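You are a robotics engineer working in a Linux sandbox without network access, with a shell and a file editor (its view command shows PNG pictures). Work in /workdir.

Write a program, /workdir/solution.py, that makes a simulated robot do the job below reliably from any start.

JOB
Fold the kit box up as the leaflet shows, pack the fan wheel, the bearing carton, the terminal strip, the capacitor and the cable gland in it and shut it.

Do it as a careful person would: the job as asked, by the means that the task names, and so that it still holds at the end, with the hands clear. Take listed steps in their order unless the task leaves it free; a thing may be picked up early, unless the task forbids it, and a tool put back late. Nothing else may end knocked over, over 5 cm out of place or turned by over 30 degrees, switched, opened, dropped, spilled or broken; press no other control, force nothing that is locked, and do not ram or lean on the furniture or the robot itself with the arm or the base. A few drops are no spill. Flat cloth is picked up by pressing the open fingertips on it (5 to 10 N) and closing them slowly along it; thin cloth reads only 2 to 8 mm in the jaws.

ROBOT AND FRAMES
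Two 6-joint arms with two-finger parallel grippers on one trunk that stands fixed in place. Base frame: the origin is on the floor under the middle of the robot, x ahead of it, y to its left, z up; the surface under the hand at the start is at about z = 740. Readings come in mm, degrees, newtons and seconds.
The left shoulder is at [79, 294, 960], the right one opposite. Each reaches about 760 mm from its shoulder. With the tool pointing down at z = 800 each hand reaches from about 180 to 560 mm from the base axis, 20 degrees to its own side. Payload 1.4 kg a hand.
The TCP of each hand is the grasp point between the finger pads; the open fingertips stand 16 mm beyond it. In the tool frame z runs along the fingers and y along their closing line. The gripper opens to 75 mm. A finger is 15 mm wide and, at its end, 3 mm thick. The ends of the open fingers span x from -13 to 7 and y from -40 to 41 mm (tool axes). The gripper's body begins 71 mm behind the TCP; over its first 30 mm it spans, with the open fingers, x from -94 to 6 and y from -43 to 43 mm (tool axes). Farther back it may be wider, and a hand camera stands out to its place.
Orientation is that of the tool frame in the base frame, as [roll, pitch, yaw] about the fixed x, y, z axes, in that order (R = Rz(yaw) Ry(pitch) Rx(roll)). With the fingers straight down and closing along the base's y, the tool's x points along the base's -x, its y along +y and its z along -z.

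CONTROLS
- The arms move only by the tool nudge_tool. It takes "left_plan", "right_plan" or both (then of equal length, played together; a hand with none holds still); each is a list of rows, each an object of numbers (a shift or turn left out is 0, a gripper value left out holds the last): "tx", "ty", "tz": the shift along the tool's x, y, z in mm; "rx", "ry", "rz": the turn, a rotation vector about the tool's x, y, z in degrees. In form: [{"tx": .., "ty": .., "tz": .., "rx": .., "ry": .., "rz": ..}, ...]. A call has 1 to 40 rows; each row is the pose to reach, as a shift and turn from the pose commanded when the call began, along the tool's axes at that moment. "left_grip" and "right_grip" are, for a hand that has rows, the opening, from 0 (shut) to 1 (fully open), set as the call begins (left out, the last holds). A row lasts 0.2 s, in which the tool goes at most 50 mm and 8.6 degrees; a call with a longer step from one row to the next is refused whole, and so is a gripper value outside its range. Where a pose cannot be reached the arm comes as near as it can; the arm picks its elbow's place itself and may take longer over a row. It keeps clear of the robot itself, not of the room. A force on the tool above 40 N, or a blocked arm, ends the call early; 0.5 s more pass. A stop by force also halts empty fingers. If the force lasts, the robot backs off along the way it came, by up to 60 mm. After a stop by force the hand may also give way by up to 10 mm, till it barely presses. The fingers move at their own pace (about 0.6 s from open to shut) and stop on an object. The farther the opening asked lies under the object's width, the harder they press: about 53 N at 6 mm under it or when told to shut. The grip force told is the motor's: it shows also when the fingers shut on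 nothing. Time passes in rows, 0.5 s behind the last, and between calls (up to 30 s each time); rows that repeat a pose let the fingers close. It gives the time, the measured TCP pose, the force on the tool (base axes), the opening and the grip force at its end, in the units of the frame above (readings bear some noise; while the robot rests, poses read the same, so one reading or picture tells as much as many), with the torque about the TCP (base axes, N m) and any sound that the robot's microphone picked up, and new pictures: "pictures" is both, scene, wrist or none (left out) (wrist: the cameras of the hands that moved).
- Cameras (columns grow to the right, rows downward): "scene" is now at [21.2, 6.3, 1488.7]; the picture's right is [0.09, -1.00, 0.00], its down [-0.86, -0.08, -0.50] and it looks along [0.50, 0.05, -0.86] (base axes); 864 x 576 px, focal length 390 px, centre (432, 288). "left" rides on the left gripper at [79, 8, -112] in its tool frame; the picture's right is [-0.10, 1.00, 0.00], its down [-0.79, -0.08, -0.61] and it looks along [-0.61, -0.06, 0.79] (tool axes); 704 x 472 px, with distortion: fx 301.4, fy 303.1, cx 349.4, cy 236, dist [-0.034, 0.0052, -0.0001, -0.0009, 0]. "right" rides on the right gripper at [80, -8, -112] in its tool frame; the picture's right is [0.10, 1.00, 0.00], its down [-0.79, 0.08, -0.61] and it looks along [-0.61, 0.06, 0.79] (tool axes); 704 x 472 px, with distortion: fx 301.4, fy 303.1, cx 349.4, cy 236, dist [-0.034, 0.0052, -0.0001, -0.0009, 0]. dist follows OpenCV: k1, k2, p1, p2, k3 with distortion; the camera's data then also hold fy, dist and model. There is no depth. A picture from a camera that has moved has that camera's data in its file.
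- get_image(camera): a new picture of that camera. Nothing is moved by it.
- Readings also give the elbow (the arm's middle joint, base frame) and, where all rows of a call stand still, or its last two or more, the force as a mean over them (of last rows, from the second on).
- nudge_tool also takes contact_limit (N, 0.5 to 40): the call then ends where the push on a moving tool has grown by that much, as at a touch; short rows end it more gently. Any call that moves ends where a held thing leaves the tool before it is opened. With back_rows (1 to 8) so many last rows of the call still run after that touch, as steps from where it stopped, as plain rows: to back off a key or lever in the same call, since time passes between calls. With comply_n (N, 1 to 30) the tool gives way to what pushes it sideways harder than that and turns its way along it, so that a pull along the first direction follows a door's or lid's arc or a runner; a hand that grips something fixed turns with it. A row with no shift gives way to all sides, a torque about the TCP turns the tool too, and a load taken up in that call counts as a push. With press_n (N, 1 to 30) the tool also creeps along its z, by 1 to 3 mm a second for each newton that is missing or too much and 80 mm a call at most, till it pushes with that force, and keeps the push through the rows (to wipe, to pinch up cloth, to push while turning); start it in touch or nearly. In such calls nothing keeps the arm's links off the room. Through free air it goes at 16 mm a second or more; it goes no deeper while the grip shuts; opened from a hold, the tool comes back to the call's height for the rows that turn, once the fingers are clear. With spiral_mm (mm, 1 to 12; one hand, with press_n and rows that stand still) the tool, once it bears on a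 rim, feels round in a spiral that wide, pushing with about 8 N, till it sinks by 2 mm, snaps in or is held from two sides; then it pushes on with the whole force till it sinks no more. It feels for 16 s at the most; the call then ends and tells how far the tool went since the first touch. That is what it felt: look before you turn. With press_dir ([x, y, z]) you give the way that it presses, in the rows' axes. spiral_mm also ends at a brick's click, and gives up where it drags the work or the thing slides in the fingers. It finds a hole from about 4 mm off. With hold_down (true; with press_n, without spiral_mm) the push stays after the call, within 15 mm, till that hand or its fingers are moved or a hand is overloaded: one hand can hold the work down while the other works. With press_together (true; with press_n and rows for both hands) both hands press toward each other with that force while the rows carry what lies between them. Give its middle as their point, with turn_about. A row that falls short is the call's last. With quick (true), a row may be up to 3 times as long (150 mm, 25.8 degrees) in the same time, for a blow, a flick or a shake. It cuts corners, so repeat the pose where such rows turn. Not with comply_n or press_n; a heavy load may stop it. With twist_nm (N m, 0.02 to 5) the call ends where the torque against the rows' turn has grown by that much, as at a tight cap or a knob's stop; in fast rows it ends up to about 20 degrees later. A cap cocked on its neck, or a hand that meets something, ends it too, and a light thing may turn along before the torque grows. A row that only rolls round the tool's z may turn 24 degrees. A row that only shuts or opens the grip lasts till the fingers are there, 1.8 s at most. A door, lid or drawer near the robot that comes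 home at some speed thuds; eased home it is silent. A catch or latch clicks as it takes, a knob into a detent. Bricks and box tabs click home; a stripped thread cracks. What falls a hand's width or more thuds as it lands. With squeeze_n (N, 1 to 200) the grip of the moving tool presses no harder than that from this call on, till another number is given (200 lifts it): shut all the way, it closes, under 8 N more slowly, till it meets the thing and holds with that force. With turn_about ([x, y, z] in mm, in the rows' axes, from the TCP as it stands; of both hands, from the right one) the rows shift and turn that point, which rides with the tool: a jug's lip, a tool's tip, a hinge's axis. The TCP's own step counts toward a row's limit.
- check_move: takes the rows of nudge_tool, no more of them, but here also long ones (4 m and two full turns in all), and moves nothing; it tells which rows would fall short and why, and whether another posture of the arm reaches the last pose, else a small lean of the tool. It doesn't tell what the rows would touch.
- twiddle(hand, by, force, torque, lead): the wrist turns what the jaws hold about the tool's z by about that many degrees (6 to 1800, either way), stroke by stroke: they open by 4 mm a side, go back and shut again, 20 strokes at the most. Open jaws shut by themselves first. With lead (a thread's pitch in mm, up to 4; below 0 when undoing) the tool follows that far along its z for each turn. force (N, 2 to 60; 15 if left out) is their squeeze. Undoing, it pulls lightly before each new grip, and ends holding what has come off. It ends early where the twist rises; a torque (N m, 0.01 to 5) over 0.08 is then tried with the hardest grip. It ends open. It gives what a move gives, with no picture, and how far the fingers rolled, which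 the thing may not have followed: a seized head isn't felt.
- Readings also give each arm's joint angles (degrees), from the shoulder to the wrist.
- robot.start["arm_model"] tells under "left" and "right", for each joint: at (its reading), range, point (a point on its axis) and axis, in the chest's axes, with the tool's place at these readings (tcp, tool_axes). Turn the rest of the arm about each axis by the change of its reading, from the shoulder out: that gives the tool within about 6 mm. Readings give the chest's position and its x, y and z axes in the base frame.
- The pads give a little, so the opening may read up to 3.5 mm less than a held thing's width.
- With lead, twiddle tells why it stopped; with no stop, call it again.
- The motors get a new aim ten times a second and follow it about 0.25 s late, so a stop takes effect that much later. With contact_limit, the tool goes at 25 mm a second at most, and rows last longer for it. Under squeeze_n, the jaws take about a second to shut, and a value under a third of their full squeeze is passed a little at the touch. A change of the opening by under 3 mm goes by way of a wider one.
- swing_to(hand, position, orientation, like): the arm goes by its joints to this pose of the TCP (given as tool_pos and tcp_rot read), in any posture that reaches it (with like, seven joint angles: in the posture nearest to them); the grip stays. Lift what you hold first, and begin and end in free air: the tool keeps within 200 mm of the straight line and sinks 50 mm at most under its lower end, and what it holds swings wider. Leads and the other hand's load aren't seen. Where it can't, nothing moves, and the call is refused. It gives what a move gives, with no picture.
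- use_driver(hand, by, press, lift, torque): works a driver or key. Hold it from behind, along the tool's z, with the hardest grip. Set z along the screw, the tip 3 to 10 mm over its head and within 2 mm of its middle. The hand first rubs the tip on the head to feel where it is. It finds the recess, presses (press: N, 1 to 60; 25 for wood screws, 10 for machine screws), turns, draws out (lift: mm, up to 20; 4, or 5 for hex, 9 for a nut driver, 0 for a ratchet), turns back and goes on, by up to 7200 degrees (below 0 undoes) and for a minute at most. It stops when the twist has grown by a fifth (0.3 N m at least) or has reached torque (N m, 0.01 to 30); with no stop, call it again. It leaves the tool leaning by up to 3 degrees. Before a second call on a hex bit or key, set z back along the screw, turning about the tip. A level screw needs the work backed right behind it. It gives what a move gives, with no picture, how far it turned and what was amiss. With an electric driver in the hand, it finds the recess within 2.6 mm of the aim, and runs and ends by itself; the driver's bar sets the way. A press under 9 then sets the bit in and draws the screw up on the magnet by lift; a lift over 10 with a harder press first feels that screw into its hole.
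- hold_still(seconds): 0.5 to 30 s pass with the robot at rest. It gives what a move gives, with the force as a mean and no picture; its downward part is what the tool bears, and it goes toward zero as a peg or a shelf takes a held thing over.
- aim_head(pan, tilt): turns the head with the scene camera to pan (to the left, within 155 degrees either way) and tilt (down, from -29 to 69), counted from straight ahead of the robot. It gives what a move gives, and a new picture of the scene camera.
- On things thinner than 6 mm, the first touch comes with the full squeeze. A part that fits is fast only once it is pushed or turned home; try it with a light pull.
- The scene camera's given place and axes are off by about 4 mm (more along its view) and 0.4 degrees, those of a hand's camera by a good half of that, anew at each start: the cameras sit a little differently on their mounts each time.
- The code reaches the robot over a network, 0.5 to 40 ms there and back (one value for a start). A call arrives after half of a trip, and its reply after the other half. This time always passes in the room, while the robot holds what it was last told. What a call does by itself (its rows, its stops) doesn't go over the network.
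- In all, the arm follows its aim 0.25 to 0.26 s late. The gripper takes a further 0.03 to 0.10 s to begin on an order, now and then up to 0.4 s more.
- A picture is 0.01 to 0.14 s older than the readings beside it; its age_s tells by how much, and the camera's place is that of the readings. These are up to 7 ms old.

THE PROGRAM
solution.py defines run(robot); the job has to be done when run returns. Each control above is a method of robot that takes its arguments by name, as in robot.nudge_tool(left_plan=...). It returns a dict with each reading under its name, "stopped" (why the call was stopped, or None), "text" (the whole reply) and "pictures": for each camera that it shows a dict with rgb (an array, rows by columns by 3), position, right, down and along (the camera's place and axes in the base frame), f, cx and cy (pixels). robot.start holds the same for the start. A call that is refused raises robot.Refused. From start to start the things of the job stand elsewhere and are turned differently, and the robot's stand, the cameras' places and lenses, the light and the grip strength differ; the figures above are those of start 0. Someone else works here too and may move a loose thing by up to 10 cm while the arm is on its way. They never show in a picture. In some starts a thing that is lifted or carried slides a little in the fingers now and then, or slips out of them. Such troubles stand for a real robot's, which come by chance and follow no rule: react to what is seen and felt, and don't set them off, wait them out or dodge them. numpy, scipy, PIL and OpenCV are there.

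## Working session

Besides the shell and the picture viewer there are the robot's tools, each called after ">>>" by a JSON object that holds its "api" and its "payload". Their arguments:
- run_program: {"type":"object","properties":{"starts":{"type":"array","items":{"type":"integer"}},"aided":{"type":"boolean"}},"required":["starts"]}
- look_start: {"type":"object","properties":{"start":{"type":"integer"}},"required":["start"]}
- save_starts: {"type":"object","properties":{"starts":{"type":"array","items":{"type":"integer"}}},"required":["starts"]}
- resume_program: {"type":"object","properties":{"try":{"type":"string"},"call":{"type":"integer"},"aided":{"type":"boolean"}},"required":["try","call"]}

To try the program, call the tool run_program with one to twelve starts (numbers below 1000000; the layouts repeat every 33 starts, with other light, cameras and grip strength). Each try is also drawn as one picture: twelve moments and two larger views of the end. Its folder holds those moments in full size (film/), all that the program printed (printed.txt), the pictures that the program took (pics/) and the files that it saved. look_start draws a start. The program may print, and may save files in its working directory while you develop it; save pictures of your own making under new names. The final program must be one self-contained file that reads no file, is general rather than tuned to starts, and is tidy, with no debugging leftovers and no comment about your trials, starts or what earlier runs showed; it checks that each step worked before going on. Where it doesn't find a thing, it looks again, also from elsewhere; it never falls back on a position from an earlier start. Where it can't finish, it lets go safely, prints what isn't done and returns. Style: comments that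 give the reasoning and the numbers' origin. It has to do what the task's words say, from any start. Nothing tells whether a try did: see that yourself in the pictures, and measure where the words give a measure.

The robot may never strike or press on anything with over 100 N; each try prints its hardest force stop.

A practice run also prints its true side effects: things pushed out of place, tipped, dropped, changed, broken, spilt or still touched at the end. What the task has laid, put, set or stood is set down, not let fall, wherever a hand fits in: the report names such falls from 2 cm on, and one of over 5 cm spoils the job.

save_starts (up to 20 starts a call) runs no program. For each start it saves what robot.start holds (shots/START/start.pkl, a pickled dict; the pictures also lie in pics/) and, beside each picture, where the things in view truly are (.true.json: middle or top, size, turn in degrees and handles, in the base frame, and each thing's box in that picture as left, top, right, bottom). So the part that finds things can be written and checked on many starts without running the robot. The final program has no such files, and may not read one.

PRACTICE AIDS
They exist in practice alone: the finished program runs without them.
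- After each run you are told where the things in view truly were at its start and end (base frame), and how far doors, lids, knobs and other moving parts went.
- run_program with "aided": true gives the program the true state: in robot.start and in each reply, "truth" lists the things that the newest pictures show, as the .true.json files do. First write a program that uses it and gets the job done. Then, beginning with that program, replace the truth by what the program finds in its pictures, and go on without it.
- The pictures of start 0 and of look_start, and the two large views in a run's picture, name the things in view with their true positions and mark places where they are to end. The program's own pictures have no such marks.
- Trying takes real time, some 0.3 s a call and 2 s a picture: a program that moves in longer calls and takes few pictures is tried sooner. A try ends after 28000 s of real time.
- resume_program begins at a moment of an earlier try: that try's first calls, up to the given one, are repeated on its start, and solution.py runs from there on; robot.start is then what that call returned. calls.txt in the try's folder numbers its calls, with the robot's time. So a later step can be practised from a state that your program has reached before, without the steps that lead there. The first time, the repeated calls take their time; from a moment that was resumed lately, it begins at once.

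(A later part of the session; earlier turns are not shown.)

```bash
cd /workdir; cat src/g_folds.py src/h_lid.py
```

```text
# ---------------------------------------------------------------------------------- folding
# All aims are in the box frame.  A crease springs back to about half the angle that it was bent
# to (0.6 of it from 140 degrees on), so each is bent far beyond where it is to stay, and held
# there for some seconds.  The forces include 2 N for the friction in the joints.

class Across:
    """Aims in the upright plane across a crease, with the fingers closing in that plane.

    `out` is the distance outward from the crease.  With a `lean` above 0 the fingers point
    outward, and so the hand lies inward.
    """

    def __init__(self, hand, point, outward):
        self.hand, self.point, self.outward = hand, np.r_[point[:2], 0.0], np.array(outward, float)
        along = np.cross(self.outward, UP)
        self.camera_side = along * np.sign(along @ hand.towards_shoulder(self.point))

    def closing(self, lean):
        return self.outward * cos(lean) + UP * sin(lean)

    def aim(self, out, z, lean=0, push=(0, 0), jaw=0, bearer=1):
        """Puts the outer finger there (the inner one for a jaw below 0), pushing outward and up.

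        `bearer` tells where the push acts: 1 at this finger, -1 at the other, 0 between them.
        """
        half = self.closing(lean) * jaw / 2
        force = push[0] * self.outward + push[1] * UP
        return pointing(self.point + out * self.outward + z * UP - half,
                        self.outward * sin(lean) - UP * cos(lean), self.camera_side,
                        force, np.cross(bearer * half, force))

    def under(self, angle, radius, lean, force):
        """Pushes square on the underside of a panel that stands at an angle."""
        return self.aim(radius * cos(angle) + CARD * sin(angle),
                        CARD / 2 + radius * sin(angle) - CARD * cos(angle), lean,
                        (-force * sin(angle), force * cos(angle)))

    @property
    def lean(self):
        fingers = self.hand.now[:3, 2]
        return bearing(-fingers[2], fingers @ self.outward)

    @property
    def outer_finger(self):
        """How far out the outer fingertip is."""
        tip = self.hand.now[:3, 3] + self.closing(self.lean) * self.hand.jaw / 2
        return (tip - self.point) @ self.outward


def hold_down(hand, place, force, jaw, lean=28, twist=0):
    """Presses the fingertips on flat card, leaning to the hand's own side to leave the other room.

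    With a `twist` the hand's body is turned that far away from the robot.
    """
    aim = pointing([*place, CARD], -hand.outward * sin(lean) - UP * cos(lean), hand.outward)
    aim = Aim(aim.frame @ pose(rotation(-twist * hand.side * UP)))
    hand.reach(aim.raised(9), 90, grip=jaw)
    hand.go(aim.pushing(-2 * UP), aim.pushing(force), speed=25)


def slide_box(rig, route):
    """Slides the blank along a route of poses, with the fingertips of both hands pressed on it.

    The fingers grip card better (0.65) than the card grips the table (0.42), and 250 mm apart
    they can turn it too.
    """
    # The card slips a little under the fingers, and so turns by an eighth less than they do.
    moves = [inverse(route[0].frame) @ box.frame @ pose(rotation((box["heading"] - route[0]["heading"]) / 8 * UP))
             for box in route]
    across = 90 - route[len(route) // 2]["heading"]
    spot = 125 * np.array([cos(across), sin(across)])
    spots = [spot, -spot]
    if max(route[0]["left side"], route[0]["right side"]) > 20:     # keep off the walls and ears
        spots = [(-91, 15), (140, -20)][::1 if spot[0] < 20 else -1]
    press, paths = 10, {}
    for hand, spot in zip(rig.hands.values(), spots):
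        places = [apply(move, [*spot, CARD]) for move in moves]
        drags = [0 * UP, *(0.55 * press * unit(step) for step in np.diff(places, axis=0))]
        paths[hand] = [hand.eased(pointing(place, -0.3 * hand.towards_shoulder(place) - UP,
                                           hand.side * rig.frame[1, :3], drag - press * UP))
                       for place, drag in zip(places, drags)]
        hand.reach(paths[hand][0].raised(9), 90, grip=0)
    rig.move({hand: [path[0].pushing(-2 * UP), path[0]] for hand, path in paths.items()}, speed=25)
    rig.move(paths, speed=60)
    # The soft arms trail by about 4 mm for each newton that is missing.
    trail = {hand: (hand.aim.frame - hand.now)[:3, 3] * [1, 1, 0] for hand in paths}
    if max(map(np.linalg.norm, trail.values())) > 11:
        rig.move({hand: [hand.aim.pushing(hand.aim.load[0] + trail[hand] / 5)] for hand in paths})
    ends = {hand: Aim(hand.now) for hand in paths}
    rig.move({hand: [end, end.raised(10), hand.eased(end.at_height(85))]
              for hand, end in ends.items()}, speed=120, push=5)


def start_side(plane):
    """Gives a flat side wall its first bend, so that a fingertip gets under it.

    One finger presses the floor down while the other catches the wall's cut edge; squeezing and
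    rolling the hand about the pressing finger then lifts that edge.
    """
    hand, tilt = plane.hand, 0

    def press(out, lean, force, bearer, inward, jaw=JAW):
        return plane.aim(out, CARD, lean + tilt, (-inward, -force), -jaw, bearer)

    hand.go(plane.aim(52, 12, -7, jaw=JAW), speed=150, grip=JAW)
    hand.go(plane.aim(52, 0, -7, (0, -2), JAW), plane.aim(44, 0, -7, (-4, -2), JAW), speed=15)
    # The edge as it is felt is surer than as it was seen.
    plane.point += plane.outward * np.clip(plane.outer_finger - 42.2, -6, 6)
    inner = plane.outer_finger - JAW
    hand.go(press(inner, -2, 6, -0.2, 4), press(inner, -2, 25, 0, 4), speed=25, push=4)
    tilt = plane.lean + 2
    hand.go(press(inner, -2, 25, 0.5, 6), grip=0, squeeze=8)
    hand.go(press(inner, -2, 25, 0.6, 6), press(inner, -2, 25, 1, 6), press(inner, 1, 25, 1, 6),
            turn=2, grip=0, squeeze=17)
    hand.go(press(inner, 19, 25, 1, 5, 71), turn=2, grip=0, squeeze=22)
    caught = plane.outer_finger > 20
    hand.rig.wait(2)
    hand.go(press(inner, 19, 4, 1, 0, 71), push=8, grip=JAW, squeeze=200)
    hand.go(plane.aim(15, 35, 10), plane.aim(50, 35, -10), speed=120, turn=8)
    return caught


def fold_side(hand, angle):
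    """Folds up the side wall on this hand's side, which now stands at `angle`."""
    plane = Across(hand, SIDEWAYS * hand.outward, hand.outward)
    hand.swing(plane.aim(14, 80))
    hold_down(hand.other, (15, -70 * hand.side), 3 * hand.outward - 20 * UP, 52)
    for _ in range(4):
        if angle < 8 and not start_side(plane):
            continue
        hand.go(plane.aim(60, 55 if angle > 8 else 35, -10), plane.aim(56, 12, -27),
                speed=100, turn=8, grip=0)
        hand.go(plane.aim(52, 1, -27, (0, -1.5)), speed=15)
        hand.go(plane.aim(43, 1, -27, (-3, -1)), plane.aim(42, 1, -27, (-6.5, -1)),
                plane.aim(38, 12, -27, (-7, 2)), plane.under(50, 34, -25, 5.5), speed=30)
        if plane.outer_finger > 12:             # else the finger has slipped over the wall
            break
        hand.go(plane.aim(20, 45, -10), plane.aim(52, 45, -10), speed=100)
        angle = 0
    else:
        raise Trouble("the side wall's edge slips off the finger")
    hand.go(*(plane.under(a, radius, -15, force) for a, radius, force in (
        (75, 31, 5), (90, 31, 5), (105, 31, 5.5), (120, 28, 6), (135, 26, 7.5), (153, 26, 13))))
    hand.rig.wait(10)
    hand.go(plane.under(120, 31, -15, 3), plane.under(100, 31, -15, 1), plane.aim(25, 35, -15),
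            plane.aim(25, 90, -5), speed=80)
    hand.other.rise()


def straighten_side(hand, angle):
    """Pushes a side wall that has sagged outward a little past upright."""
    plane = Across(hand, SIDEWAYS * hand.outward, hand.outward)
    hand.reach(plane.aim(22 + 45 * cos(angle), 32, -10), 90, grip=0)
    hand.go(plane.aim(6, 32, -10, (-0.5, 0)), plane.aim(0, 32, -10, (-1.5, 0)), speed=80)
    hand.rig.wait(2)
    hand.go(plane.aim(30, 32, -10), plane.aim(30, 90, -10), speed=120)


def fold_ear(hand, end):
    """Sweeps an ear (`end`: -1 front, 1 back) round its upright crease with the shut fingers."""
    def normal(angle):
        return np.array([-end * sin(angle), -hand.side * cos(angle), 0])

    def aim(angle, force=0, radius=33):
        turned = max(angle, 0)
        place = (np.array([end * 63.2, hand.side * SIDEWAYS, 14]) + radius * normal(angle - 90)
                 - normal(angle) * (5.5 + end))
        # Leaning back lets the tip push, and not the wedge above it on the ear's top edge.
        back = np.interp(turned, [0, 70], [15, 4] if end > 0 else [27, 13])
        lean = about(place, back * np.cross(normal(turned), UP))
        if end > 0:
            upright = pointing(place, -UP, normal(45 + 0.7 * turned), force * normal(angle))
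            return hand.eased(Aim(lean @ upright.frame, *upright.load))
        # Leaning along a front ear keeps the hand off the robot's body, and then off the other hand.
        along = np.interp(turned, [55, 100], [np.interp(root[0], [250, 345], [33, 0]), 16])
        lean = lean @ about(place, along * np.cross(normal(turned - 90), UP))
        # The fingers turn with the ear as far as the wrist allows.
        for facing in np.arange(max(turned, 22), 180, 2):
            frame = lean @ pointing(place, -UP, normal(facing + 90)).frame
            if hand.arm.room(hand.rig.frame @ frame) > 3:
                break
        return Aim(frame, force * normal(angle))

    root = apply(hand.rig.frame, [end * 63.2, hand.side * SIDEWAYS, 0])
    top = 137 if end > 0 else 146               # where the fingers meet the side wall
    hand.reach(aim(-38, radius=38), 80, grip=0)
    hand.go(*(aim(a, np.interp(a, [-15, 10], [0, 1.6])) for a in np.linspace(-30, top, 15)),
            speed=60, turn=8)
    hand.rig.wait(5)
    hand.go(*(aim(a, np.interp(a, [100, top], [0, 1.6])) for a in np.linspace(top, 70, 7)[1:]),
            *(hand.eased(aim(70).at_height(z)) for z in (45, 80)), speed=100, turn=8)


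def fold_ears(hand, ends):
    hold_down(hand.other, (0, -66 * hand.side), -18 * UP, 40)
    for end in ends:
        fold_ear(hand, end)
    hand.other.rise()


def tip_over_wall(holder, end):
    """Gives the front (`end` -1) or back wall (1) its first bend.

    These are too long to be pinched up.  One hand holds the wall flat on the table, and the other
    takes the tray by a side wall and tips it up over that crease.
    """
    hand, top = holder.other, 44
    near = V * np.sign(hand.towards_shoulder(np.zeros(3))[1])
    grasp = np.array([-25.0 * end, 0, 20])
    plane = Across(hand, grasp + SIDEWAYS * near, near)
    plane.camera_side = hand.outward

    def pinch(z=20):
        return plane.aim(1, z).moved(about(grasp, -37 * end * V))

    def tipped(angle, force):
        aim = pinch().moved(about([end * BACK, 0, CARD / 2], end * angle * V))
        return aim.pushing(force * np.array([end * sin(angle + 12), 0, cos(angle + 12)]))

    hand.swing(pinch(95))
    hand.go(pinch(), speed=120, grip=35)
    hold_down(holder, (85 * end, -12 * near[1]), -23 * UP, 0, lean=39, twist=50)
    hand.go(pinch(), grip=0, squeeze=200)
    hand.go(tipped(5, 2), *(tipped(a, 4) for a in np.linspace(15, top, 5)), speed=80)
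    hand.rig.wait(3)
    hand.go(*(tipped(a, 2) for a in np.linspace(top, 0.6 * top, 3)), speed=80)
    holder.go(Aim(holder.aim.frame), push=8)
    holder.go(holder.aim.moved(pose(place=50 * holder.outward + 100 * UP)), speed=150)
    hand.go(*(tipped(a, 0) for a in np.linspace(0.5 * top, 0, 4)), speed=80)
    hand.go(pinch(), grip=30)
    hand.go(pinch(100), speed=150)


def roll_front(hand):
    """Lifts the front wall, rolls it over the ears and pinches it till its tabs are in the slots."""
    plane, jaw, clicks = Across(hand, (-BACK, 0), -U), 48, hand.rig.clicks

    def rolling(angle, radius=33, force=9):
        """The inner finger on the inner wall, which is `angle` on from the upright front wall."""
        middle, last = 88 + angle / 2, 88 + angle
        out = WALL * cos(88) + 6.9 * cos(middle) + radius * cos(last) + 1.5 * sin(last)
        z = 1.5 + WALL * sin(88) + 6.9 * sin(middle) + radius * sin(last) - 1.5 * cos(last)
        push = last + min(0, 0.3 * (60 - angle))
        return plane.aim(out + 3 * max(0, cos(angle)), z, 0,
                         (-force * sin(push), force * cos(push)), -jaw)

    hand.swing(plane.aim(110, 90, -12))
    hold_down(hand.other, (40, 0), [-2, 0, -23], 12, lean=32)
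    hand.go(plane.aim(110, 22, -12), speed=150, grip=0)
    hand.go(plane.aim(92, 24, -12, (-2, 0)), plane.aim(82, 40, -12, (-5, 2)),
            plane.aim(63, 62, -8, (-5, 1)), plane.aim(37, 79, 0, (-4.5, 0)))
    # The outer finger now keeps the front wall upright, and the inner one rolls the rest over.
    hand.go(plane.aim(13, 81, 0, (-4.5, -1), -jaw), rolling(15, force=5), rolling(25, force=8),
            grip=jaw)
    hand.go(rolling(45), rolling(65), rolling(90), rolling(110), rolling(128, 36),
            plane.aim(-27, 18, 0, (4, -8), -jaw), plane.aim(-25, 11, 0, (6, -8), -jaw))
    hand.go(plane.aim(-4, 12, 0, (0, -2)), speed=60, grip=0, squeeze=200)
    hand.rig.wait(2)
    # The tabs now stand over their slots.  Under a light grip the fingers slide down the two
    # walls, and drag the inner one down into the slots.
    hand.go(plane.aim(-4, 11, 0, (0, -4)), grip=0, squeeze=17)
    hand.go(plane.aim(-4, 6, 0, (0, -26)), push=2)
    hand.rig.wait(3)
    hand.go(plane.aim(-4, 6, 0, (0, -6)), push=6)
    hand.go(plane.aim(-4, 6, 0, (0, -6)), grip=40, squeeze=200)
    hand.go(plane.aim(-4, 12), plane.aim(-4, 75), speed=120)
    hand.other.rise()
    if hand.rig.clicks < clicks + 2:            # one for each tab; a press on top may yet seat them
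        hand.other.park()
        hand.go(plane.aim(-3.5, 75), grip=0)
        hand.go(plane.aim(-3.5, 50, 0, (0, -2)), plane.aim(-3.5, 48, 0, (0, -22)), speed=40)
        hand.rise()


# ---------------------------------------------------------------------------------- the lid

class Lid:
    """The lid in the box frame, from the back wall's angle and the lid's own slope."""

    def __init__(self, back, slope):
        self.back, self.slope = back, slope
        self.hinge = np.array([BACK + WALL * cos(back), 0, CARD / 2 + WALL * sin(back)])
        self.up = np.array([cos(slope), 0, sin(slope)])
        self.inward = np.array([-sin(slope), 0, cos(slope)])

    @classmethod
    def of(cls, box):
        return cls(box["back wall"], box["back wall"] + box["lid"])

    def towards(self, back, slope, share):
        return Lid(self.back + share * (back - self.back), self.slope + share * (slope - self.slope))

    def wing(self, side, angle, slant, along, tilt=0, clear=0):
        """Pinches a wing `along` mm from the hinge, the fingers `slant` degrees off its crease.

        With a `tilt` the jaws stand that much farther round than the wing, and bend it as they
        shut.  `clear` draws the hand back along its fingers.
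        """
        out = side * cos(angle) * V + sin(angle) * self.inward
        place = self.hinge + 107 * side * V + along * self.up + 20 * out
        behind = cos(slant) * self.up + sin(slant) * out
        aim = pointing(place + clear * behind, -behind, cos(slant) * out - sin(slant) * self.up)
        return aim.moved(about(place, side * tilt * self.up))

    def flap(self, side, angle, tilt=0, clear=0):
        out = cos(angle) * self.up + sin(angle) * self.inward
        place = self.hinge + LID * self.up + 66 * side * V + 14 * out
        return pointing(place + clear * out, -out, side * V).moved(about(place, -tilt * V))


def pinch(hand, aim, clear, jaw):
    """Slips the open fingers over a panel's edge and shuts them; `aim` takes the clearance."""
    hand.swing(aim(clear).raised(max(0, 70 - aim(clear).frame[2, 3])))
    hand.go(aim(clear), speed=120, grip=jaw)
    hand.go(aim(0), speed=80)
    hand.go(aim(0), grip=0, squeeze=200)
    if hand.jaw < 1:
        raise Trouble("there is no card between the fingers")


def unpinch(hand, aim):
    """Lets go of the lid where it rests by itself, and takes both hands away."""
    hand.go(aim(0), speed=80, turn=7)
    hand.go(aim(0), grip=30)
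    hand.go(aim(60), speed=120)
    hand.park()
    hand.other.rise(100)


def raise_lid(hand, box):
    """Lifts lid and back wall by a wing, and then bends the crease between them."""
    lid, angle = Lid.of(box), box[f"{hand.name} wing"]
    tilt = max(28 - angle, 0)

    def held(back, slope, force=(0, 0, 0), clear=0):
        return Lid(back, slope).wing(hand.side, 26, 80, 62, clear=clear).pushing(force)

    hold_down(hand.other, (-20, 45 * hand.side), -25 * UP, 30)
    pinch(hand, lambda clear: lid.wing(hand.side, angle, 80, 62, tilt, clear), 42, 40)
    path = [lid.towards(90, 90, share) for share in np.linspace(0.2, 1, 5)]
    hand.go(*(held(on.back, on.slope, on.slope / 36 * on.inward + 2 * on.up) for on in path),
            speed=80, turn=7)
    hand.rig.wait(8)
    hand.go(held(60, 90, -2 * UP), held(27, 92, -6 * UP), speed=80, turn=7)
    hand.rig.wait(8)
    unpinch(hand, lambda clear: held(44, 76, clear=clear))


def fold_wing(hand, box):
    """Pinches the wing on this hand's side and twists it inward about its crease."""
    lid, angle, raised = Lid.of(box), box[f"{hand.name} wing"], Lid(57, 97)
    tilt = max(25 - angle, 0)

    def held(on, angle, tilt=0, clear=0):
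        return on.wing(hand.side, angle, 38, 82, tilt, clear)

    hold_down(hand.other, (-25, -62 * hand.side), -25 * UP, 12)
    pinch(hand, lambda clear: held(lid, angle, tilt, clear), 55, 50)
    # The wrist turns far enough only while the lid is drawn upright.
    hand.go(*(held(lid.towards(raised.back, raised.slope, share),
                   angle + tilt + share * (100 - angle - tilt)) for share in np.linspace(0, 1, 7)[1:]),
            *(held(raised, a) for a in range(110, 151, 10)), speed=80, turn=7)
    hand.rig.wait(8)
    hand.go(*(held(raised, a) for a in (137, 123, 110)), speed=80, turn=7)
    unpinch(hand, lambda clear: held(Lid(lid.back, lid.slope + 2), 88, clear=clear))


def fold_flap(hand, box):
    lid, angle = Lid.of(box), box["flap"]
    tilt = max(42 - angle, 0)
    hold_down(hand.other, (-25, -62 * hand.side), -25 * UP, 12)
    pinch(hand, lambda clear: lid.flap(hand.side, angle, tilt, clear), 45, 50)
    hand.go(*(lid.towards(38, 62, share).flap(hand.side, angle + tilt + share * (108 - angle - tilt))
              for share in np.linspace(0, 1, 7)[1:]), speed=80, turn=7)
    hand.rig.wait(8)
    hand.go(Lid(40, 70).flap(hand.side, 85), speed=80, turn=7)
    unpinch(hand, lambda clear: lid.flap(hand.side, 60, clear=clear))


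def carry_box(hand, route):
    """Takes the box by its double front wall and slides it along a route of poses."""
    side = hand.side * V
    grasp = pointing([-63, 0, 24], -side * sin(14) - UP * cos(14), side)
    hand.reach(grasp, 90, grip=36)
    hand.go(grasp, grip=0, squeeze=200)
    if hand.jaw < 5:
        raise Trouble("the front wall is not between the fingers")
    hand.go(*(grasp.raised(1).moved(inverse(route[0].frame) @ box.frame) for box in route),
            speed=80, turn=6)
    hand.go(hand.aim, grip=34)
    hand.go(hand.aim.moved(pose(place=-60 * hand.aim.frame[:3, 2])), speed=120)


SPAN, FORK = 50, 60                         # the openings of the hands before and behind the box


def lower_lid(front, back):
    """One hand stands before the box as a stop.  The other comes from behind with open fingers:
    the lower pushes the back wall up, and the upper brings the lid down till the wings are in."""
    def stop(force):
        return front.aim(1, 28, -45, (-force, 0))

    def fork(out, z, lean, inward, down=0):
        return back.aim(out, z, lean, (-inward, -down), FORK)

    front.hand.swing(front.aim(14, 90, -45))
    front.hand.go(front.aim(12, 28, -45), stop(0), speed=80, grip=0)
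    back.hand.swing(fork(125, 70, -70, 0))
    back.hand.go(fork(110, 35, -72, 0), speed=100, grip=FORK)
    front.hand.rig.move({front.hand: [stop(1), stop(4), stop(7)],
                         back.hand: [fork(45, 33, -72, 1), fork(15, 33, -72, 4), fork(0, 35, -72, 7)]},
                        speed=50)
    front.hand.rig.move({front.hand: [stop(7), stop(5), stop(3)],
                         back.hand: [fork(0, 35, -55, 7, 1), fork(0, 35, -45, 5, 3),
                                     fork(0, 35, -36, 3, 4)]})
    if back.hand.now[2, 3] > back.hand.aim.frame[2, 3] + 7:
        raise Trouble("the lid does not come down")


def on_lid(front, slope, lean, reach, inward=0, down=0):
    """The front hand's inner finger on the lid at this slope, the outer `reach` from the hinge."""
    along = reach - SPAN * cos(lean + slope)
    out = along * cos(slope) + SPAN * cos(lean) - BACK - 68
    z = WALL + CARD + along * sin(slope) - SPAN * sin(lean)
    return front.aim(out, z, -lean, (-inward, -down), SPAN)


def backing(back, inward, down=0):
    """The back hand with one finger behind the back wall and the other on the lid."""
    return back.aim(0, 35, -40, (-inward, -down), FORK)


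def tuck_flap(front, back):
    """With one finger on the lid and the other on the flap, the front hand pushes the flap in
    behind the front wall, while the other hand backs the box."""
    def both(fronts, backs, **options):
        front.hand.rig.move({front.hand: fronts, back.hand: backs}, **options)

    # The back wall as it is felt is surer than as it was seen.
    felt = np.clip(back.outer_finger + 1, -15, 15) * U
    front.point, back.point = front.point + felt, back.point + felt
    both([front.aim(30, 35, -40), front.aim(35, 120, -15)], [backing(back, 0, 3)], speed=100)
    both([on_lid(front, 46, 0, 140), on_lid(front, 32, 0, 136, 0, 1),
          on_lid(front, 22, 5, 134, 1, 2)],
         [backing(back, 0, 3), backing(back, 0, 1), backing(back, 1)], grip=SPAN)
    for stage in ((22, 5, 120, 7, 2), (11, 12, 120, 7, 4), (4, 0, 124, 4, 12)):
        both([on_lid(front, *stage)], [backing(back, 7)])
    both([on_lid(front, 8, -3, 130), on_lid(front, 22, 5, 150)], [backing(back, 0)])


def press_home(front, back):
    """Presses the lid down with the front hand's inner finger; the outer one passes the wall."""
    rig = front.hand.rig
    if front.hand.now[2, 3] > 150:
        front.hand.reach(on_lid(front, 22, 5, 150), 130, grip=SPAN)
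        back.hand.reach(back.aim(25, 60, -40, jaw=FORK), 130, grip=FORK)
    rig.move({front.hand: [on_lid(front, 20, 12, 163), on_lid(front, 10, 12, 163, 0, 2),
                           on_lid(front, 0, 12, 163, 0, 5), on_lid(front, 0, 12, 163, 2, 10)],
              back.hand: [backing(back, 0)] * 3 + [backing(back, 6)]})
    rig.wait(5)
    rig.move({front.hand: [on_lid(front, 0, 12, 163), on_lid(front, 30, 12, 170)],
              back.hand: [backing(back, 0), back.aim(25, 60, -40, jaw=FORK)]})
```

```bash
cd /workdir; cat src/c_view.py src/f_parts.py
```

```text
# ---------------------------------------------------------------------------------- pictures

MAP_CELL = 2.0                              # mm to a cell of the table's map
MAP_X, MAP_Y = np.meshgrid(np.arange(60, 900, MAP_CELL), np.arange(-700, 700, MAP_CELL),
                           indexing="ij")
MAP_ORIGIN = np.array([MAP_X[0, 0], MAP_Y[0, 0]])


def camera_pose(picture):
    axes = np.c_[picture["right"], picture["down"], picture["along"]]
    return pose(Rotation.from_matrix(axes).as_matrix(), picture["position"])


def cell_of(xy):
    return (np.asarray(xy)[..., :2] - MAP_ORIGIN) / MAP_CELL


def paint(polygons, shape=MAP_X.shape):
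    """Mask of polygons whose corners are given as (row, column)."""
    mask = np.zeros(shape, "uint8")
    for polygon in polygons:
        hull = cv2.convexHull(np.round(polygon[:, ::-1] * 16).astype("int32"))
        cv2.fillConvexPoly(mask, hull, 1, shift=4)
    return mask


def grown(mask, cells):
    size = 2 * int(abs(cells)) + 1
    disc = cv2.getStructuringElement(cv2.MORPH_ELLIPSE, (size, size))
    return (cv2.dilate if cells > 0 else cv2.erode)(mask.astype("uint8"), disc) > 0


class View:
    """A picture with the pose of its camera.

    Colours are kept as logarithms and counted from the table's own colour, which takes out the
    camera's brightness and cast: `light` is the brightness, `warm` is red over blue (about 0.5
    on card, in light or shade).
    """

    def __init__(self, picture, camera):
        self.picture, self.camera = picture, camera
        smooth = cv2.GaussianBlur(picture["rgb"].astype("float32"), (0, 0), 0.6)
        colour = np.log(smooth + 6)
        self.colour = colour - self.table_colour(colour)
        self.light = self.colour.mean(2)
        self.warm = self.colour[..., 0] - self.colour[..., 2]
        self.black = grown(grown((self.light < -0.55) & (self.warm < 0.3), -1), 2)

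    def table_colour(self, colour):
        """The commonest colour on the work area among those that are neither dark nor brown."""
        seen = self.mapped(colour)[(abs(MAP_X - 480) < 230) & (abs(MAP_Y) < 500)][::7]
        seen = seen[np.isfinite(seen[:, 0])]
        if len(seen) < 200:
            seen = colour[::5, ::5].reshape(-1, 3)
        seen = seen[seen.mean(1) > np.percentile(seen.mean(1), 75) - 0.5]
        warm = seen[:, 0] - seen[:, 2]
        return np.median(seen[warm < np.percentile(warm, 10) + 0.2], 0)

    def project(self, points, camera=None):
        """Pixels (column, row) of points of the base frame."""
        local = apply(inverse(self.camera if camera is None else camera), points)
        x, y = np.moveaxis(local[..., :2] / np.maximum(local[..., 2:], 1e-3), -1, 0)
        if "dist" in self.picture:
            k1, k2, p1, p2, _ = self.picture["dist"]
            r2 = np.minimum(x * x + y * y, 4)
            radial = 1 + k1 * r2 + k2 * r2 * r2
            x, y = (x * radial + 2 * p1 * x * y + p2 * (r2 + 2 * x * x),
                    y * radial + p1 * (r2 + 2 * y * y) + 2 * p2 * x * y)
        lens = self.picture
        return np.stack([lens["f"] * x + lens["cx"] - 0.5,
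                         lens.get("fy", lens["f"]) * y + lens["cy"] - 0.5], -1)

    def mapped(self, image, height=0):
        """An image laid on the table's map, or on a plane above it; NaN outside the picture."""
        points = np.stack([MAP_X, MAP_Y, np.full(MAP_X.shape, TABLE_Z + height)], -1)
        pixels = np.clip(self.project(points), -99, 9999).astype("float32")
        return cv2.remap(image.astype("float32"), pixels, None, cv2.INTER_LINEAR,
                         borderValue=(np.nan,) * 4)

    def shadow(self, points, height=0):
        """The map's cells that points in the air hide from the camera."""
        eye = self.camera[:3, 3]
        return cell_of(eye + (points - eye) * (eye[2] - TABLE_Z - height) / (eye[2] - points[:, 2:]))

    def sample(self, image, pixels, outside=np.nan):
        return map_coordinates(image, [pixels[..., 1], pixels[..., 0]], order=1, cval=outside)


def hit_distances(frames, eye, targets):
    """Share of the way from the eye to each target at which each panel is met (inf: missed)."""
    shares = np.full((len(frames), len(targets)), np.inf)
    for i, (frame, panel) in enumerate(zip(frames, PANELS.values())):
        start, rays = apply(inverse(frame), eye), (targets - eye) @ frame[:3, :3]
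        share = (CARD / 2 - start[2]) / (rays[:, 2] + 1e-9)
        points = start[:2] + share[:, None] * rays[:, :2]
        inside = (points @ panel.normals.T <= panel.reach).all(1) & (share > 0)
        shares[i, inside] = share[inside]
    return shares


class Edges:
    """The marks of a box that a camera should see, and the step of colour expected at each."""

    def __init__(self, box, view):
        self.view = view
        frames, eye = box.panel_frames(), view.camera[:3, 3]
        faces = frames[:, :3, 2] * np.sign(((eye - frames[:, :3, 3] - CARD / 2 * frames[:, :3, 2])
                                            * frames[:, :3, 2]).sum(1))[:, None]
        turns, cut = frames[OWNER, :3, :3], MARKS[:, 6] > 0
        points = np.einsum("nij,nj->ni", turns, MARKS[:, :3]) + frames[OWNER, :3, 3]
        outward = np.einsum("nij,nj->ni", turns, MARKS[:, 3:6])
        along = np.cross(outward, turns[:, :, 2])
        across = np.cross(along, points - eye)
        across *= (np.sign((across * outward).sum(1)) / np.linalg.norm(across, axis=1))[:, None]
        # A cut edge shows the face that lies farther out, a crease the face towards the camera.
        face = np.sign((np.where(cut[:, None], across, faces[OWNER]) * turns[:, :, 2]).sum(1))
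        blockers = hit_distances(frames, eye, points)
        beyond = hit_distances(frames, eye, points + 4 * across)
        blockers[OWNER, np.arange(len(OWNER))] = beyond[OWNER, np.arange(len(OWNER))] = np.inf
        distance = np.linalg.norm(points - eye, axis=1)
        # Light comes mainly from above: an upright face is about 0.6 as bright as a flat one.
        shade = np.log(0.6 + 0.4 * np.maximum(faces[:, 2], -0.5))
        free = np.isinf(beyond.min(0))
        step = np.where(free, 0.5, shade[OWNER] - shade[beyond.argmin(0)])
        points = points + turns[:, :, 2] * (face * CARD / 2)[:, None]
        pixels = view.project(points)
        height, width = view.light.shape
        keep = ((blockers.min(0) > 1 - 2 / distance) & (abs(step) > 0.15)
                & (abs(pixels - [width / 2, height / 2]) < [width / 2 - 4, height / 2 - 4]).all(1))
        tangent = (view.project(points + along) - pixels)[keep]
        self.normal = tangent[:, ::-1] * [1, -1] / np.linalg.norm(tangent, axis=1)[:, None]
        self.normal *= np.sign((self.normal * (view.project(points + across)
                                               - pixels)[keep]).sum(1))[:, None]
        self.flat = (MARKS[:, :3] + UP * (face * CARD / 2)[:, None])[keep]
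        self.owner, self.pixels = OWNER[keep], pixels[keep]
        self.free, self.step = free[keep], step[keep]

    def points(self, box):
        frames = box.panel_frames()[self.owner]
        return np.einsum("nij,nj->ni", frames[:, :3, :3], self.flat) + frames[:, :3, 3]

    def response(self, reach):
        """Seen step over expected step, every half pixel across each mark; NaN where hidden."""
        offsets = np.arange(-reach - 1.5, reach + 1.6, 0.5)
        line = self.pixels[:, None] + offsets[:, None] * self.normal[:, None]
        profile = np.where(self.free[:, None], self.view.sample(self.view.warm, line),
                           self.view.sample(self.view.light, line))
        profile[self.view.sample(self.view.black, line, True)] = np.nan
        return offsets[3:-3], (profile[:, :-6] - profile[:, 6:]) / self.step[:, None]

    def agreement(self):
        """For each mark: 1 where the edge is there, 0 where it is not, NaN where hidden."""
        return np.clip(self.response(0.5)[1].max(1) / 0.7, 0, 1)

    def score(self):
        return np.nansum(abs(self.step) * (self.agreement() - 0.5))

    def targets(self, reach):
        """The pixel of the best edge near each mark, and a weight for it."""
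        offsets, response = self.response(reach)
        response = np.nan_to_num(response)
        best = (response * (1 - 0.4 * (offsets / reach) ** 2))[:, 1:-1].argmax(1) + 1
        before, peak, after = (response[np.arange(len(best)), best + i] for i in (-1, 0, 1))
        fine = np.clip(0.25 * (before - after) / np.minimum(before - 2 * peak + after, -1e-6), -1, 1)
        weight = (peak > 0.35) * np.where(self.free, 1.0, 0.4)
        return self.pixels + (offsets[best] + fine)[:, None] * self.normal, weight


def settle(misses, spread, weight, tolerance):
    """Robust least squares; returns the parameters and their information matrix."""
    values, prior = np.zeros(len(spread)), np.diag(1 / np.square(spread))
    start = misses(values)
    slopes = np.array([(misses(0.01 * step) - start) / 0.01 for step in np.eye(len(spread))]).T
    for _ in range(6):
        trust = weight / (1 + ((start + slopes @ values) / tolerance) ** 2)
        information = slopes.T @ (slopes * trust[:, None])
        values = -np.linalg.solve(information + prior, slopes.T @ (trust * start))
    return values, information


def refine_box(box, view, keys, reaches=(6, 4, 3, 2)):
    """Moves the named values of the box till its edges lie on those of the picture."""
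    for reach in reaches:
        edges = Edges(box, view)
        targets, weight = edges.targets(reach)

        def changed(values, box=box):
            return box.but({key: box[key] + value for key, value in zip(keys, values)})

        def misses(values):
            return ((view.project(edges.points(changed(values))) - targets) * edges.normal).sum(1)

        box = changed(settle(misses, np.full(len(keys), 4.0), weight, reach / 4)[0])
    return box


def refine_camera(box, view, reaches):
    """Moves the view's camera till the known box fits; returns the fit's information matrix."""
    for reach in reaches:
        edges = Edges(box, view)
        (targets, weight), points = edges.targets(reach), edges.points(box)

        def misses(values):
            pixels = view.project(points, view.camera @ small_pose(values))
            return ((pixels - targets) * edges.normal).sum(1)

        values, information = settle(misses, [10, 10, 10, 3, 3, 3], weight, reach / 5)
        view.camera = view.camera @ small_pose(values)
    return information


def match_outline(box, view, turns):
    """Finds the place and heading at which the box's outline best covers the card in view."""
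    card = np.nan_to_num(view.mapped(np.where(view.black, 0, np.clip(view.warm / 0.25 - 1, -1, 1))))
    card = cv2.resize(card, None, fx=0.5, fy=0.5, interpolation=cv2.INTER_AREA)
    margin, best = 80, (-np.inf, box)               # 80 double cells hold the whole blank
    card = np.pad(card, margin)
    for turn in turns:
        turned = box.but({"heading": box["heading"] + turn})
        middle = cell_of([box["x"], box["y"]])
        mask = paint([(view.shadow(outline) - middle) / 2 + margin for outline in turned.outlines()],
                     (2 * margin + 1,) * 2)
        fit = cv2.matchTemplate(card, (mask - 0.5 * (grown(mask, 3) - mask)).astype("float32"),
                                cv2.TM_CCORR)
        if fit.max() > best[0]:
            x, y = MAP_ORIGIN + MAP_CELL * (2 * np.array(np.unravel_index(fit.argmax(), fit.shape))
                                            + 0.5)
            best = fit.max(), turned.but({"x": x, "y": y})
    return best[1]


def scan_creases(box, view, ranges):
    """Tries all combinations of the given angles and keeps the one that fits best."""
    grid = np.stack(np.meshgrid(*ranges.values()), -1).reshape(-1, len(ranges))
    return max([box] + [box.but(dict(zip(ranges, angles))) for angles in grid],
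               key=lambda guess: Edges(guess, view).score())


# ---------------------------------------------------------------------------------- table and parts

def blurred(image, mm):
    return cv2.GaussianBlur(image.astype("float32"), (0, 0), mm / MAP_CELL)


def surroundings(image):
    """The median of a map of log colours over 90 mm, in which no part is left."""
    return cv2.medianBlur(np.clip(image * 100 + 150.5, 0, 255).astype("uint8"), 45) / 100 - 1.5


def peaks(image, least):
    """Each local maximum of a map above a bound: its value, the cells round it and its place."""
    image = image.astype("float32")
    for row, column in np.argwhere((image > least) & (image == cv2.dilate(image, np.ones((9, 9))))):
        window = np.s_[max(row - 9, 0):row + 10, max(column - 9, 0):column + 10]
        weight = np.maximum(image[window] - image[row, column] / 2, 0)
        yield image[row, column], window, np.array([np.average(axis[window], weights=weight)
                                                    for axis in (MAP_X, MAP_Y)])


def circle_round(image, mm):
    """For each cell of a map, the values at eight points on a circle round it."""
    return np.array([np.roll(image, np.round(mm / MAP_CELL * np.array([cos(a), sin(a)])).astype(int),
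                             (0, 1)) for a in range(0, 360, 45)])


def greyish(colour):
    """Whether a patch has little of the capacitor's white, the fan's black or the carton's blue."""
    light = colour.mean(2)
    return ((light > 0.22).mean() < 0.15 and (light < -1).mean() < 0.2
            and (colour[..., 2] - colour[..., 0] > 0.25).mean() < 0.15)


def distance_to(mask):
    """For each cell of the map, mm to the nearest cell of the mask."""
    return MAP_CELL * cv2.distanceTransform((~mask).astype("uint8"), cv2.DIST_L2, 5)


class Table:
    """The table's top up to its edges and to the leaflet's foot, as the first pictures show it."""

    def __init__(self, view, box):
        smooth = blurred(np.nan_to_num(view.mapped(view.colour), nan=-2), 2.5)
        slope = np.sqrt(sum(np.gradient(smooth, axis=axis) ** 2 for axis in (0, 1)).mean(2))
        even = grown((slope < 0.012) & (abs(smooth.mean(2)) < 0.45)
                     & (abs(smooth[..., 0] - smooth[..., 2]) < 0.14), -4)
        blank = paint([cell_of(outline) for outline in box.outlines()]) > 0
        count, labels = cv2.connectedComponents(even.astype("uint8"))
        # The floor may be of the table's colour, but it does not lie beside the blank's middle.
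        beside = np.bincount(labels[grown(blank, 20) & even & (abs(MAP_X - 450) < 130)],
                             minlength=count)
        bare = grown(np.isin(labels, np.nonzero(beside > 0.1 * beside.sum())[0]), 6)
        self.top = binary_fill_holes(grown(grown(bare | grown(blank, 2), 8), -8))
        # With the bays filled that parts near an edge leave, for looking and for the far edge.
        self.wide = distance_to(distance_to(self.top) > 60) > 60
        self.wide |= (paint([np.argwhere(self.top)]) > 0) & (MAP_X < 480)
        beyond = ~self.wide & (MAP_X > 520)
        self.far = np.where(beyond, MAP_X, MAP_X.max()).min(0)

    def spare(self, points):
        """How much farther from the robot the points could lie before they meet the leaflet."""
        return (np.interp(points[:, 1], MAP_Y[0], self.far) - points[:, 0]).min()


class Part:
    """A thing to pack: its size, the hand on whose side it lies, and where it was seen last."""

    def __init__(self, name, size, is_round, berth):
        self.name, self.size, self.round = name, np.array(size, float), is_round
        self.berth = berth                  # u and v in the box, where it lies along v
        self.place, self.yaw = None, 0.0

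    @property
    def radius(self):
        return self.size[0] / 2 if self.round else np.hypot(*self.size[:2]) / 2

    def corners(self, place, yaw, heights):
        angles = np.arange(0, 360, 30) if self.round else np.arange(45, 360, 90)
        flat = np.c_[cos(angles), sin(angles)] * self.size[:2] * (0.5 if self.round else 0.5 ** 0.5)
        return apply(on_table(*place[:2], yaw), [[*p, z] for p in flat for z in heights])

    def width(self, facing):
        """Its width between the fingers of a hand with the camera towards `facing`."""
        return self.size[0 if abs(sin(facing - self.yaw)) > 0.7 else 1]

    def skin(self):
        """Points round its top edge."""
        corners = self.corners(self.place, self.yaw, self.size[2:])
        return np.concatenate(np.linspace(corners, np.roll(corners, 1, 0), 7))

    def cells(self, colour):
        """Which cells of a map have this part's colour.  The bounds lie midway to the next thing's."""
        red, green, blue = np.moveaxis(colour, 2, 0)
        light = colour.mean(2)
        if self.name == "bearing carton":
            return blue - red > 0.25
        if self.name == "terminal strip":
            redness = red - green - (green - blue) / 2          # 0 on card, in light or shade
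            return (redness > 0.1) & (blurred(redness, 4) > 0.07) & (blurred(light, 4) > -0.9)
        if self.name == "fan wheel":
            return (light < -0.7) & (abs(red - blue) < 0.3)
        return (light - surroundings(light) > 0.15) & (red - blue < 0.3) & (light > -0.1)

    def find(self, view, region):
        """Looks for the part within a mask of the map and notes where it is; False if not seen."""
        searches = [self.blobs]
        if self.name == "cable gland":
            searches = [self.bores] + [self.lumps] * (self.place is not None)
        for search in searches:
            fit, place, yaw = max(search(view, region), key=lambda c: c[0], default=(0, None, 0))
            if fit > 0.55:
                self.place, self.yaw = place, yaw
                return True
        return False

    def blobs(self, view, region):
        """Patches of the part's colour, with how well each has the part's outline."""
        # Only the capacitor's top stands out.  Of the others the whole outline does, and seen
        # from any side the middle of that is the middle of the part.
        heights = np.array([0.9 if self.name == "capacitor" else 0, 1]) * self.size[2]
        colour = np.nan_to_num(view.mapped(view.colour, heights.mean()), nan=-3)
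        mask = grown(grown(grown(self.cells(colour), 4), -6), 2)
        count, labels, boxes, middles = cv2.connectedComponentsWithStats(mask.astype("uint8"))
        for i in range(1, count):
            row, column = np.round(middles[i, ::-1]).astype(int)
            window = np.s_[max(row - 32, 0):row + 33, max(column - 32, 0):column + 33]
            blob, area = labels[window] == i, boxes[i, 4] * MAP_CELL ** 2 / self.size[:2].prod()
            if not (region[row, column] and 0.35 < area < 2.5 and blob.shape == (65, 65)):
                continue
            place = MAP_ORIGIN + MAP_CELL * middles[i, ::-1]
            fine = cv2.resize(blob.astype("float32"), None, fx=4, fy=4) > 0.5
            yaws, fits = np.arange(0, 1 if self.round else 180, 2.0), []
            for yaw in yaws:
                outline = view.shadow(self.corners(place, yaw, heights), heights.mean())
                shape = paint([4 * (outline - [row - 32, column - 32]) + 1.5], fine.shape) > 0
                fits.append((shape & fine).sum() / (shape | fine).sum())
            # A part has table or card all round it.
            ring = colour[window][grown(blob, 7) & ~grown(blob, 4)]
            warm = ring[:, 0] - ring[:, 2]
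            clear = ((warm > 0.3) | ((ring.mean(1) > -0.7) & (warm > -0.27))).mean()
            yield max(fits) * min(clear / 0.85, 1), place, yaws[np.argmax(fits)]

    def bores(self, view, region):
        """The gland is as grey as the table, but its bore is a dark spot in a light grey ring."""
        colour = np.nan_to_num(view.mapped(view.colour, self.size[2]), nan=-3)
        light, warm = blurred(colour.mean(2), 1.5), colour[..., 0] - colour[..., 2]
        rim = circle_round(light, 7.2).min(0)       # lines and corners have no light all round
        depth = (rim - light) * region * (abs(blurred(warm, 4)) < 0.2) * (rim > -0.75)
        for value, window, place in peaks(depth, 0.1):
            if greyish(colour[window]):
                yield 0.18 + value, place, 0.0      # bores are over 0.45 deep, other spots under 0.3

    def lumps(self, view, region):
        """Fallen on its side, the gland shows only as a grey lump near where it was last."""
        colour = np.nan_to_num(view.mapped(view.colour), nan=-3)
        odd = colour - surroundings(colour)
        odd = blurred(abs(odd.mean(2)) + 2 * abs(odd[..., 0] - odd[..., 2]), 4)
        lump = circle_round(odd, 5).min(0) - np.sort(circle_round(odd, 27), 0)[-2]
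        grey = blurred(abs(colour[..., 0] - colour[..., 2]), 3) < 0.27
        for value, window, place in peaks(lump * region * grey, 0.1):
            if greyish(colour[window]):
                yield 0.5 + min(value, 0.3) - np.linalg.norm(place - self.place) / 900, place, 0.0


def kit_parts():
    """In the order of packing.  The berths leave room for the fingers, the wings and the flap."""
    return [Part("fan wheel", (50, 50, 16), True, (2, -64)),
            Part("bearing carton", (40, 40, 17), False, (-14, -6)),
            Part("terminal strip", (45, 29, 14), False, (-19, 52)),
            Part("capacitor", (47, 28, 18), False, (29, 48)),
            Part("cable gland", (27, 27, 23), True, (35, -8))]
```

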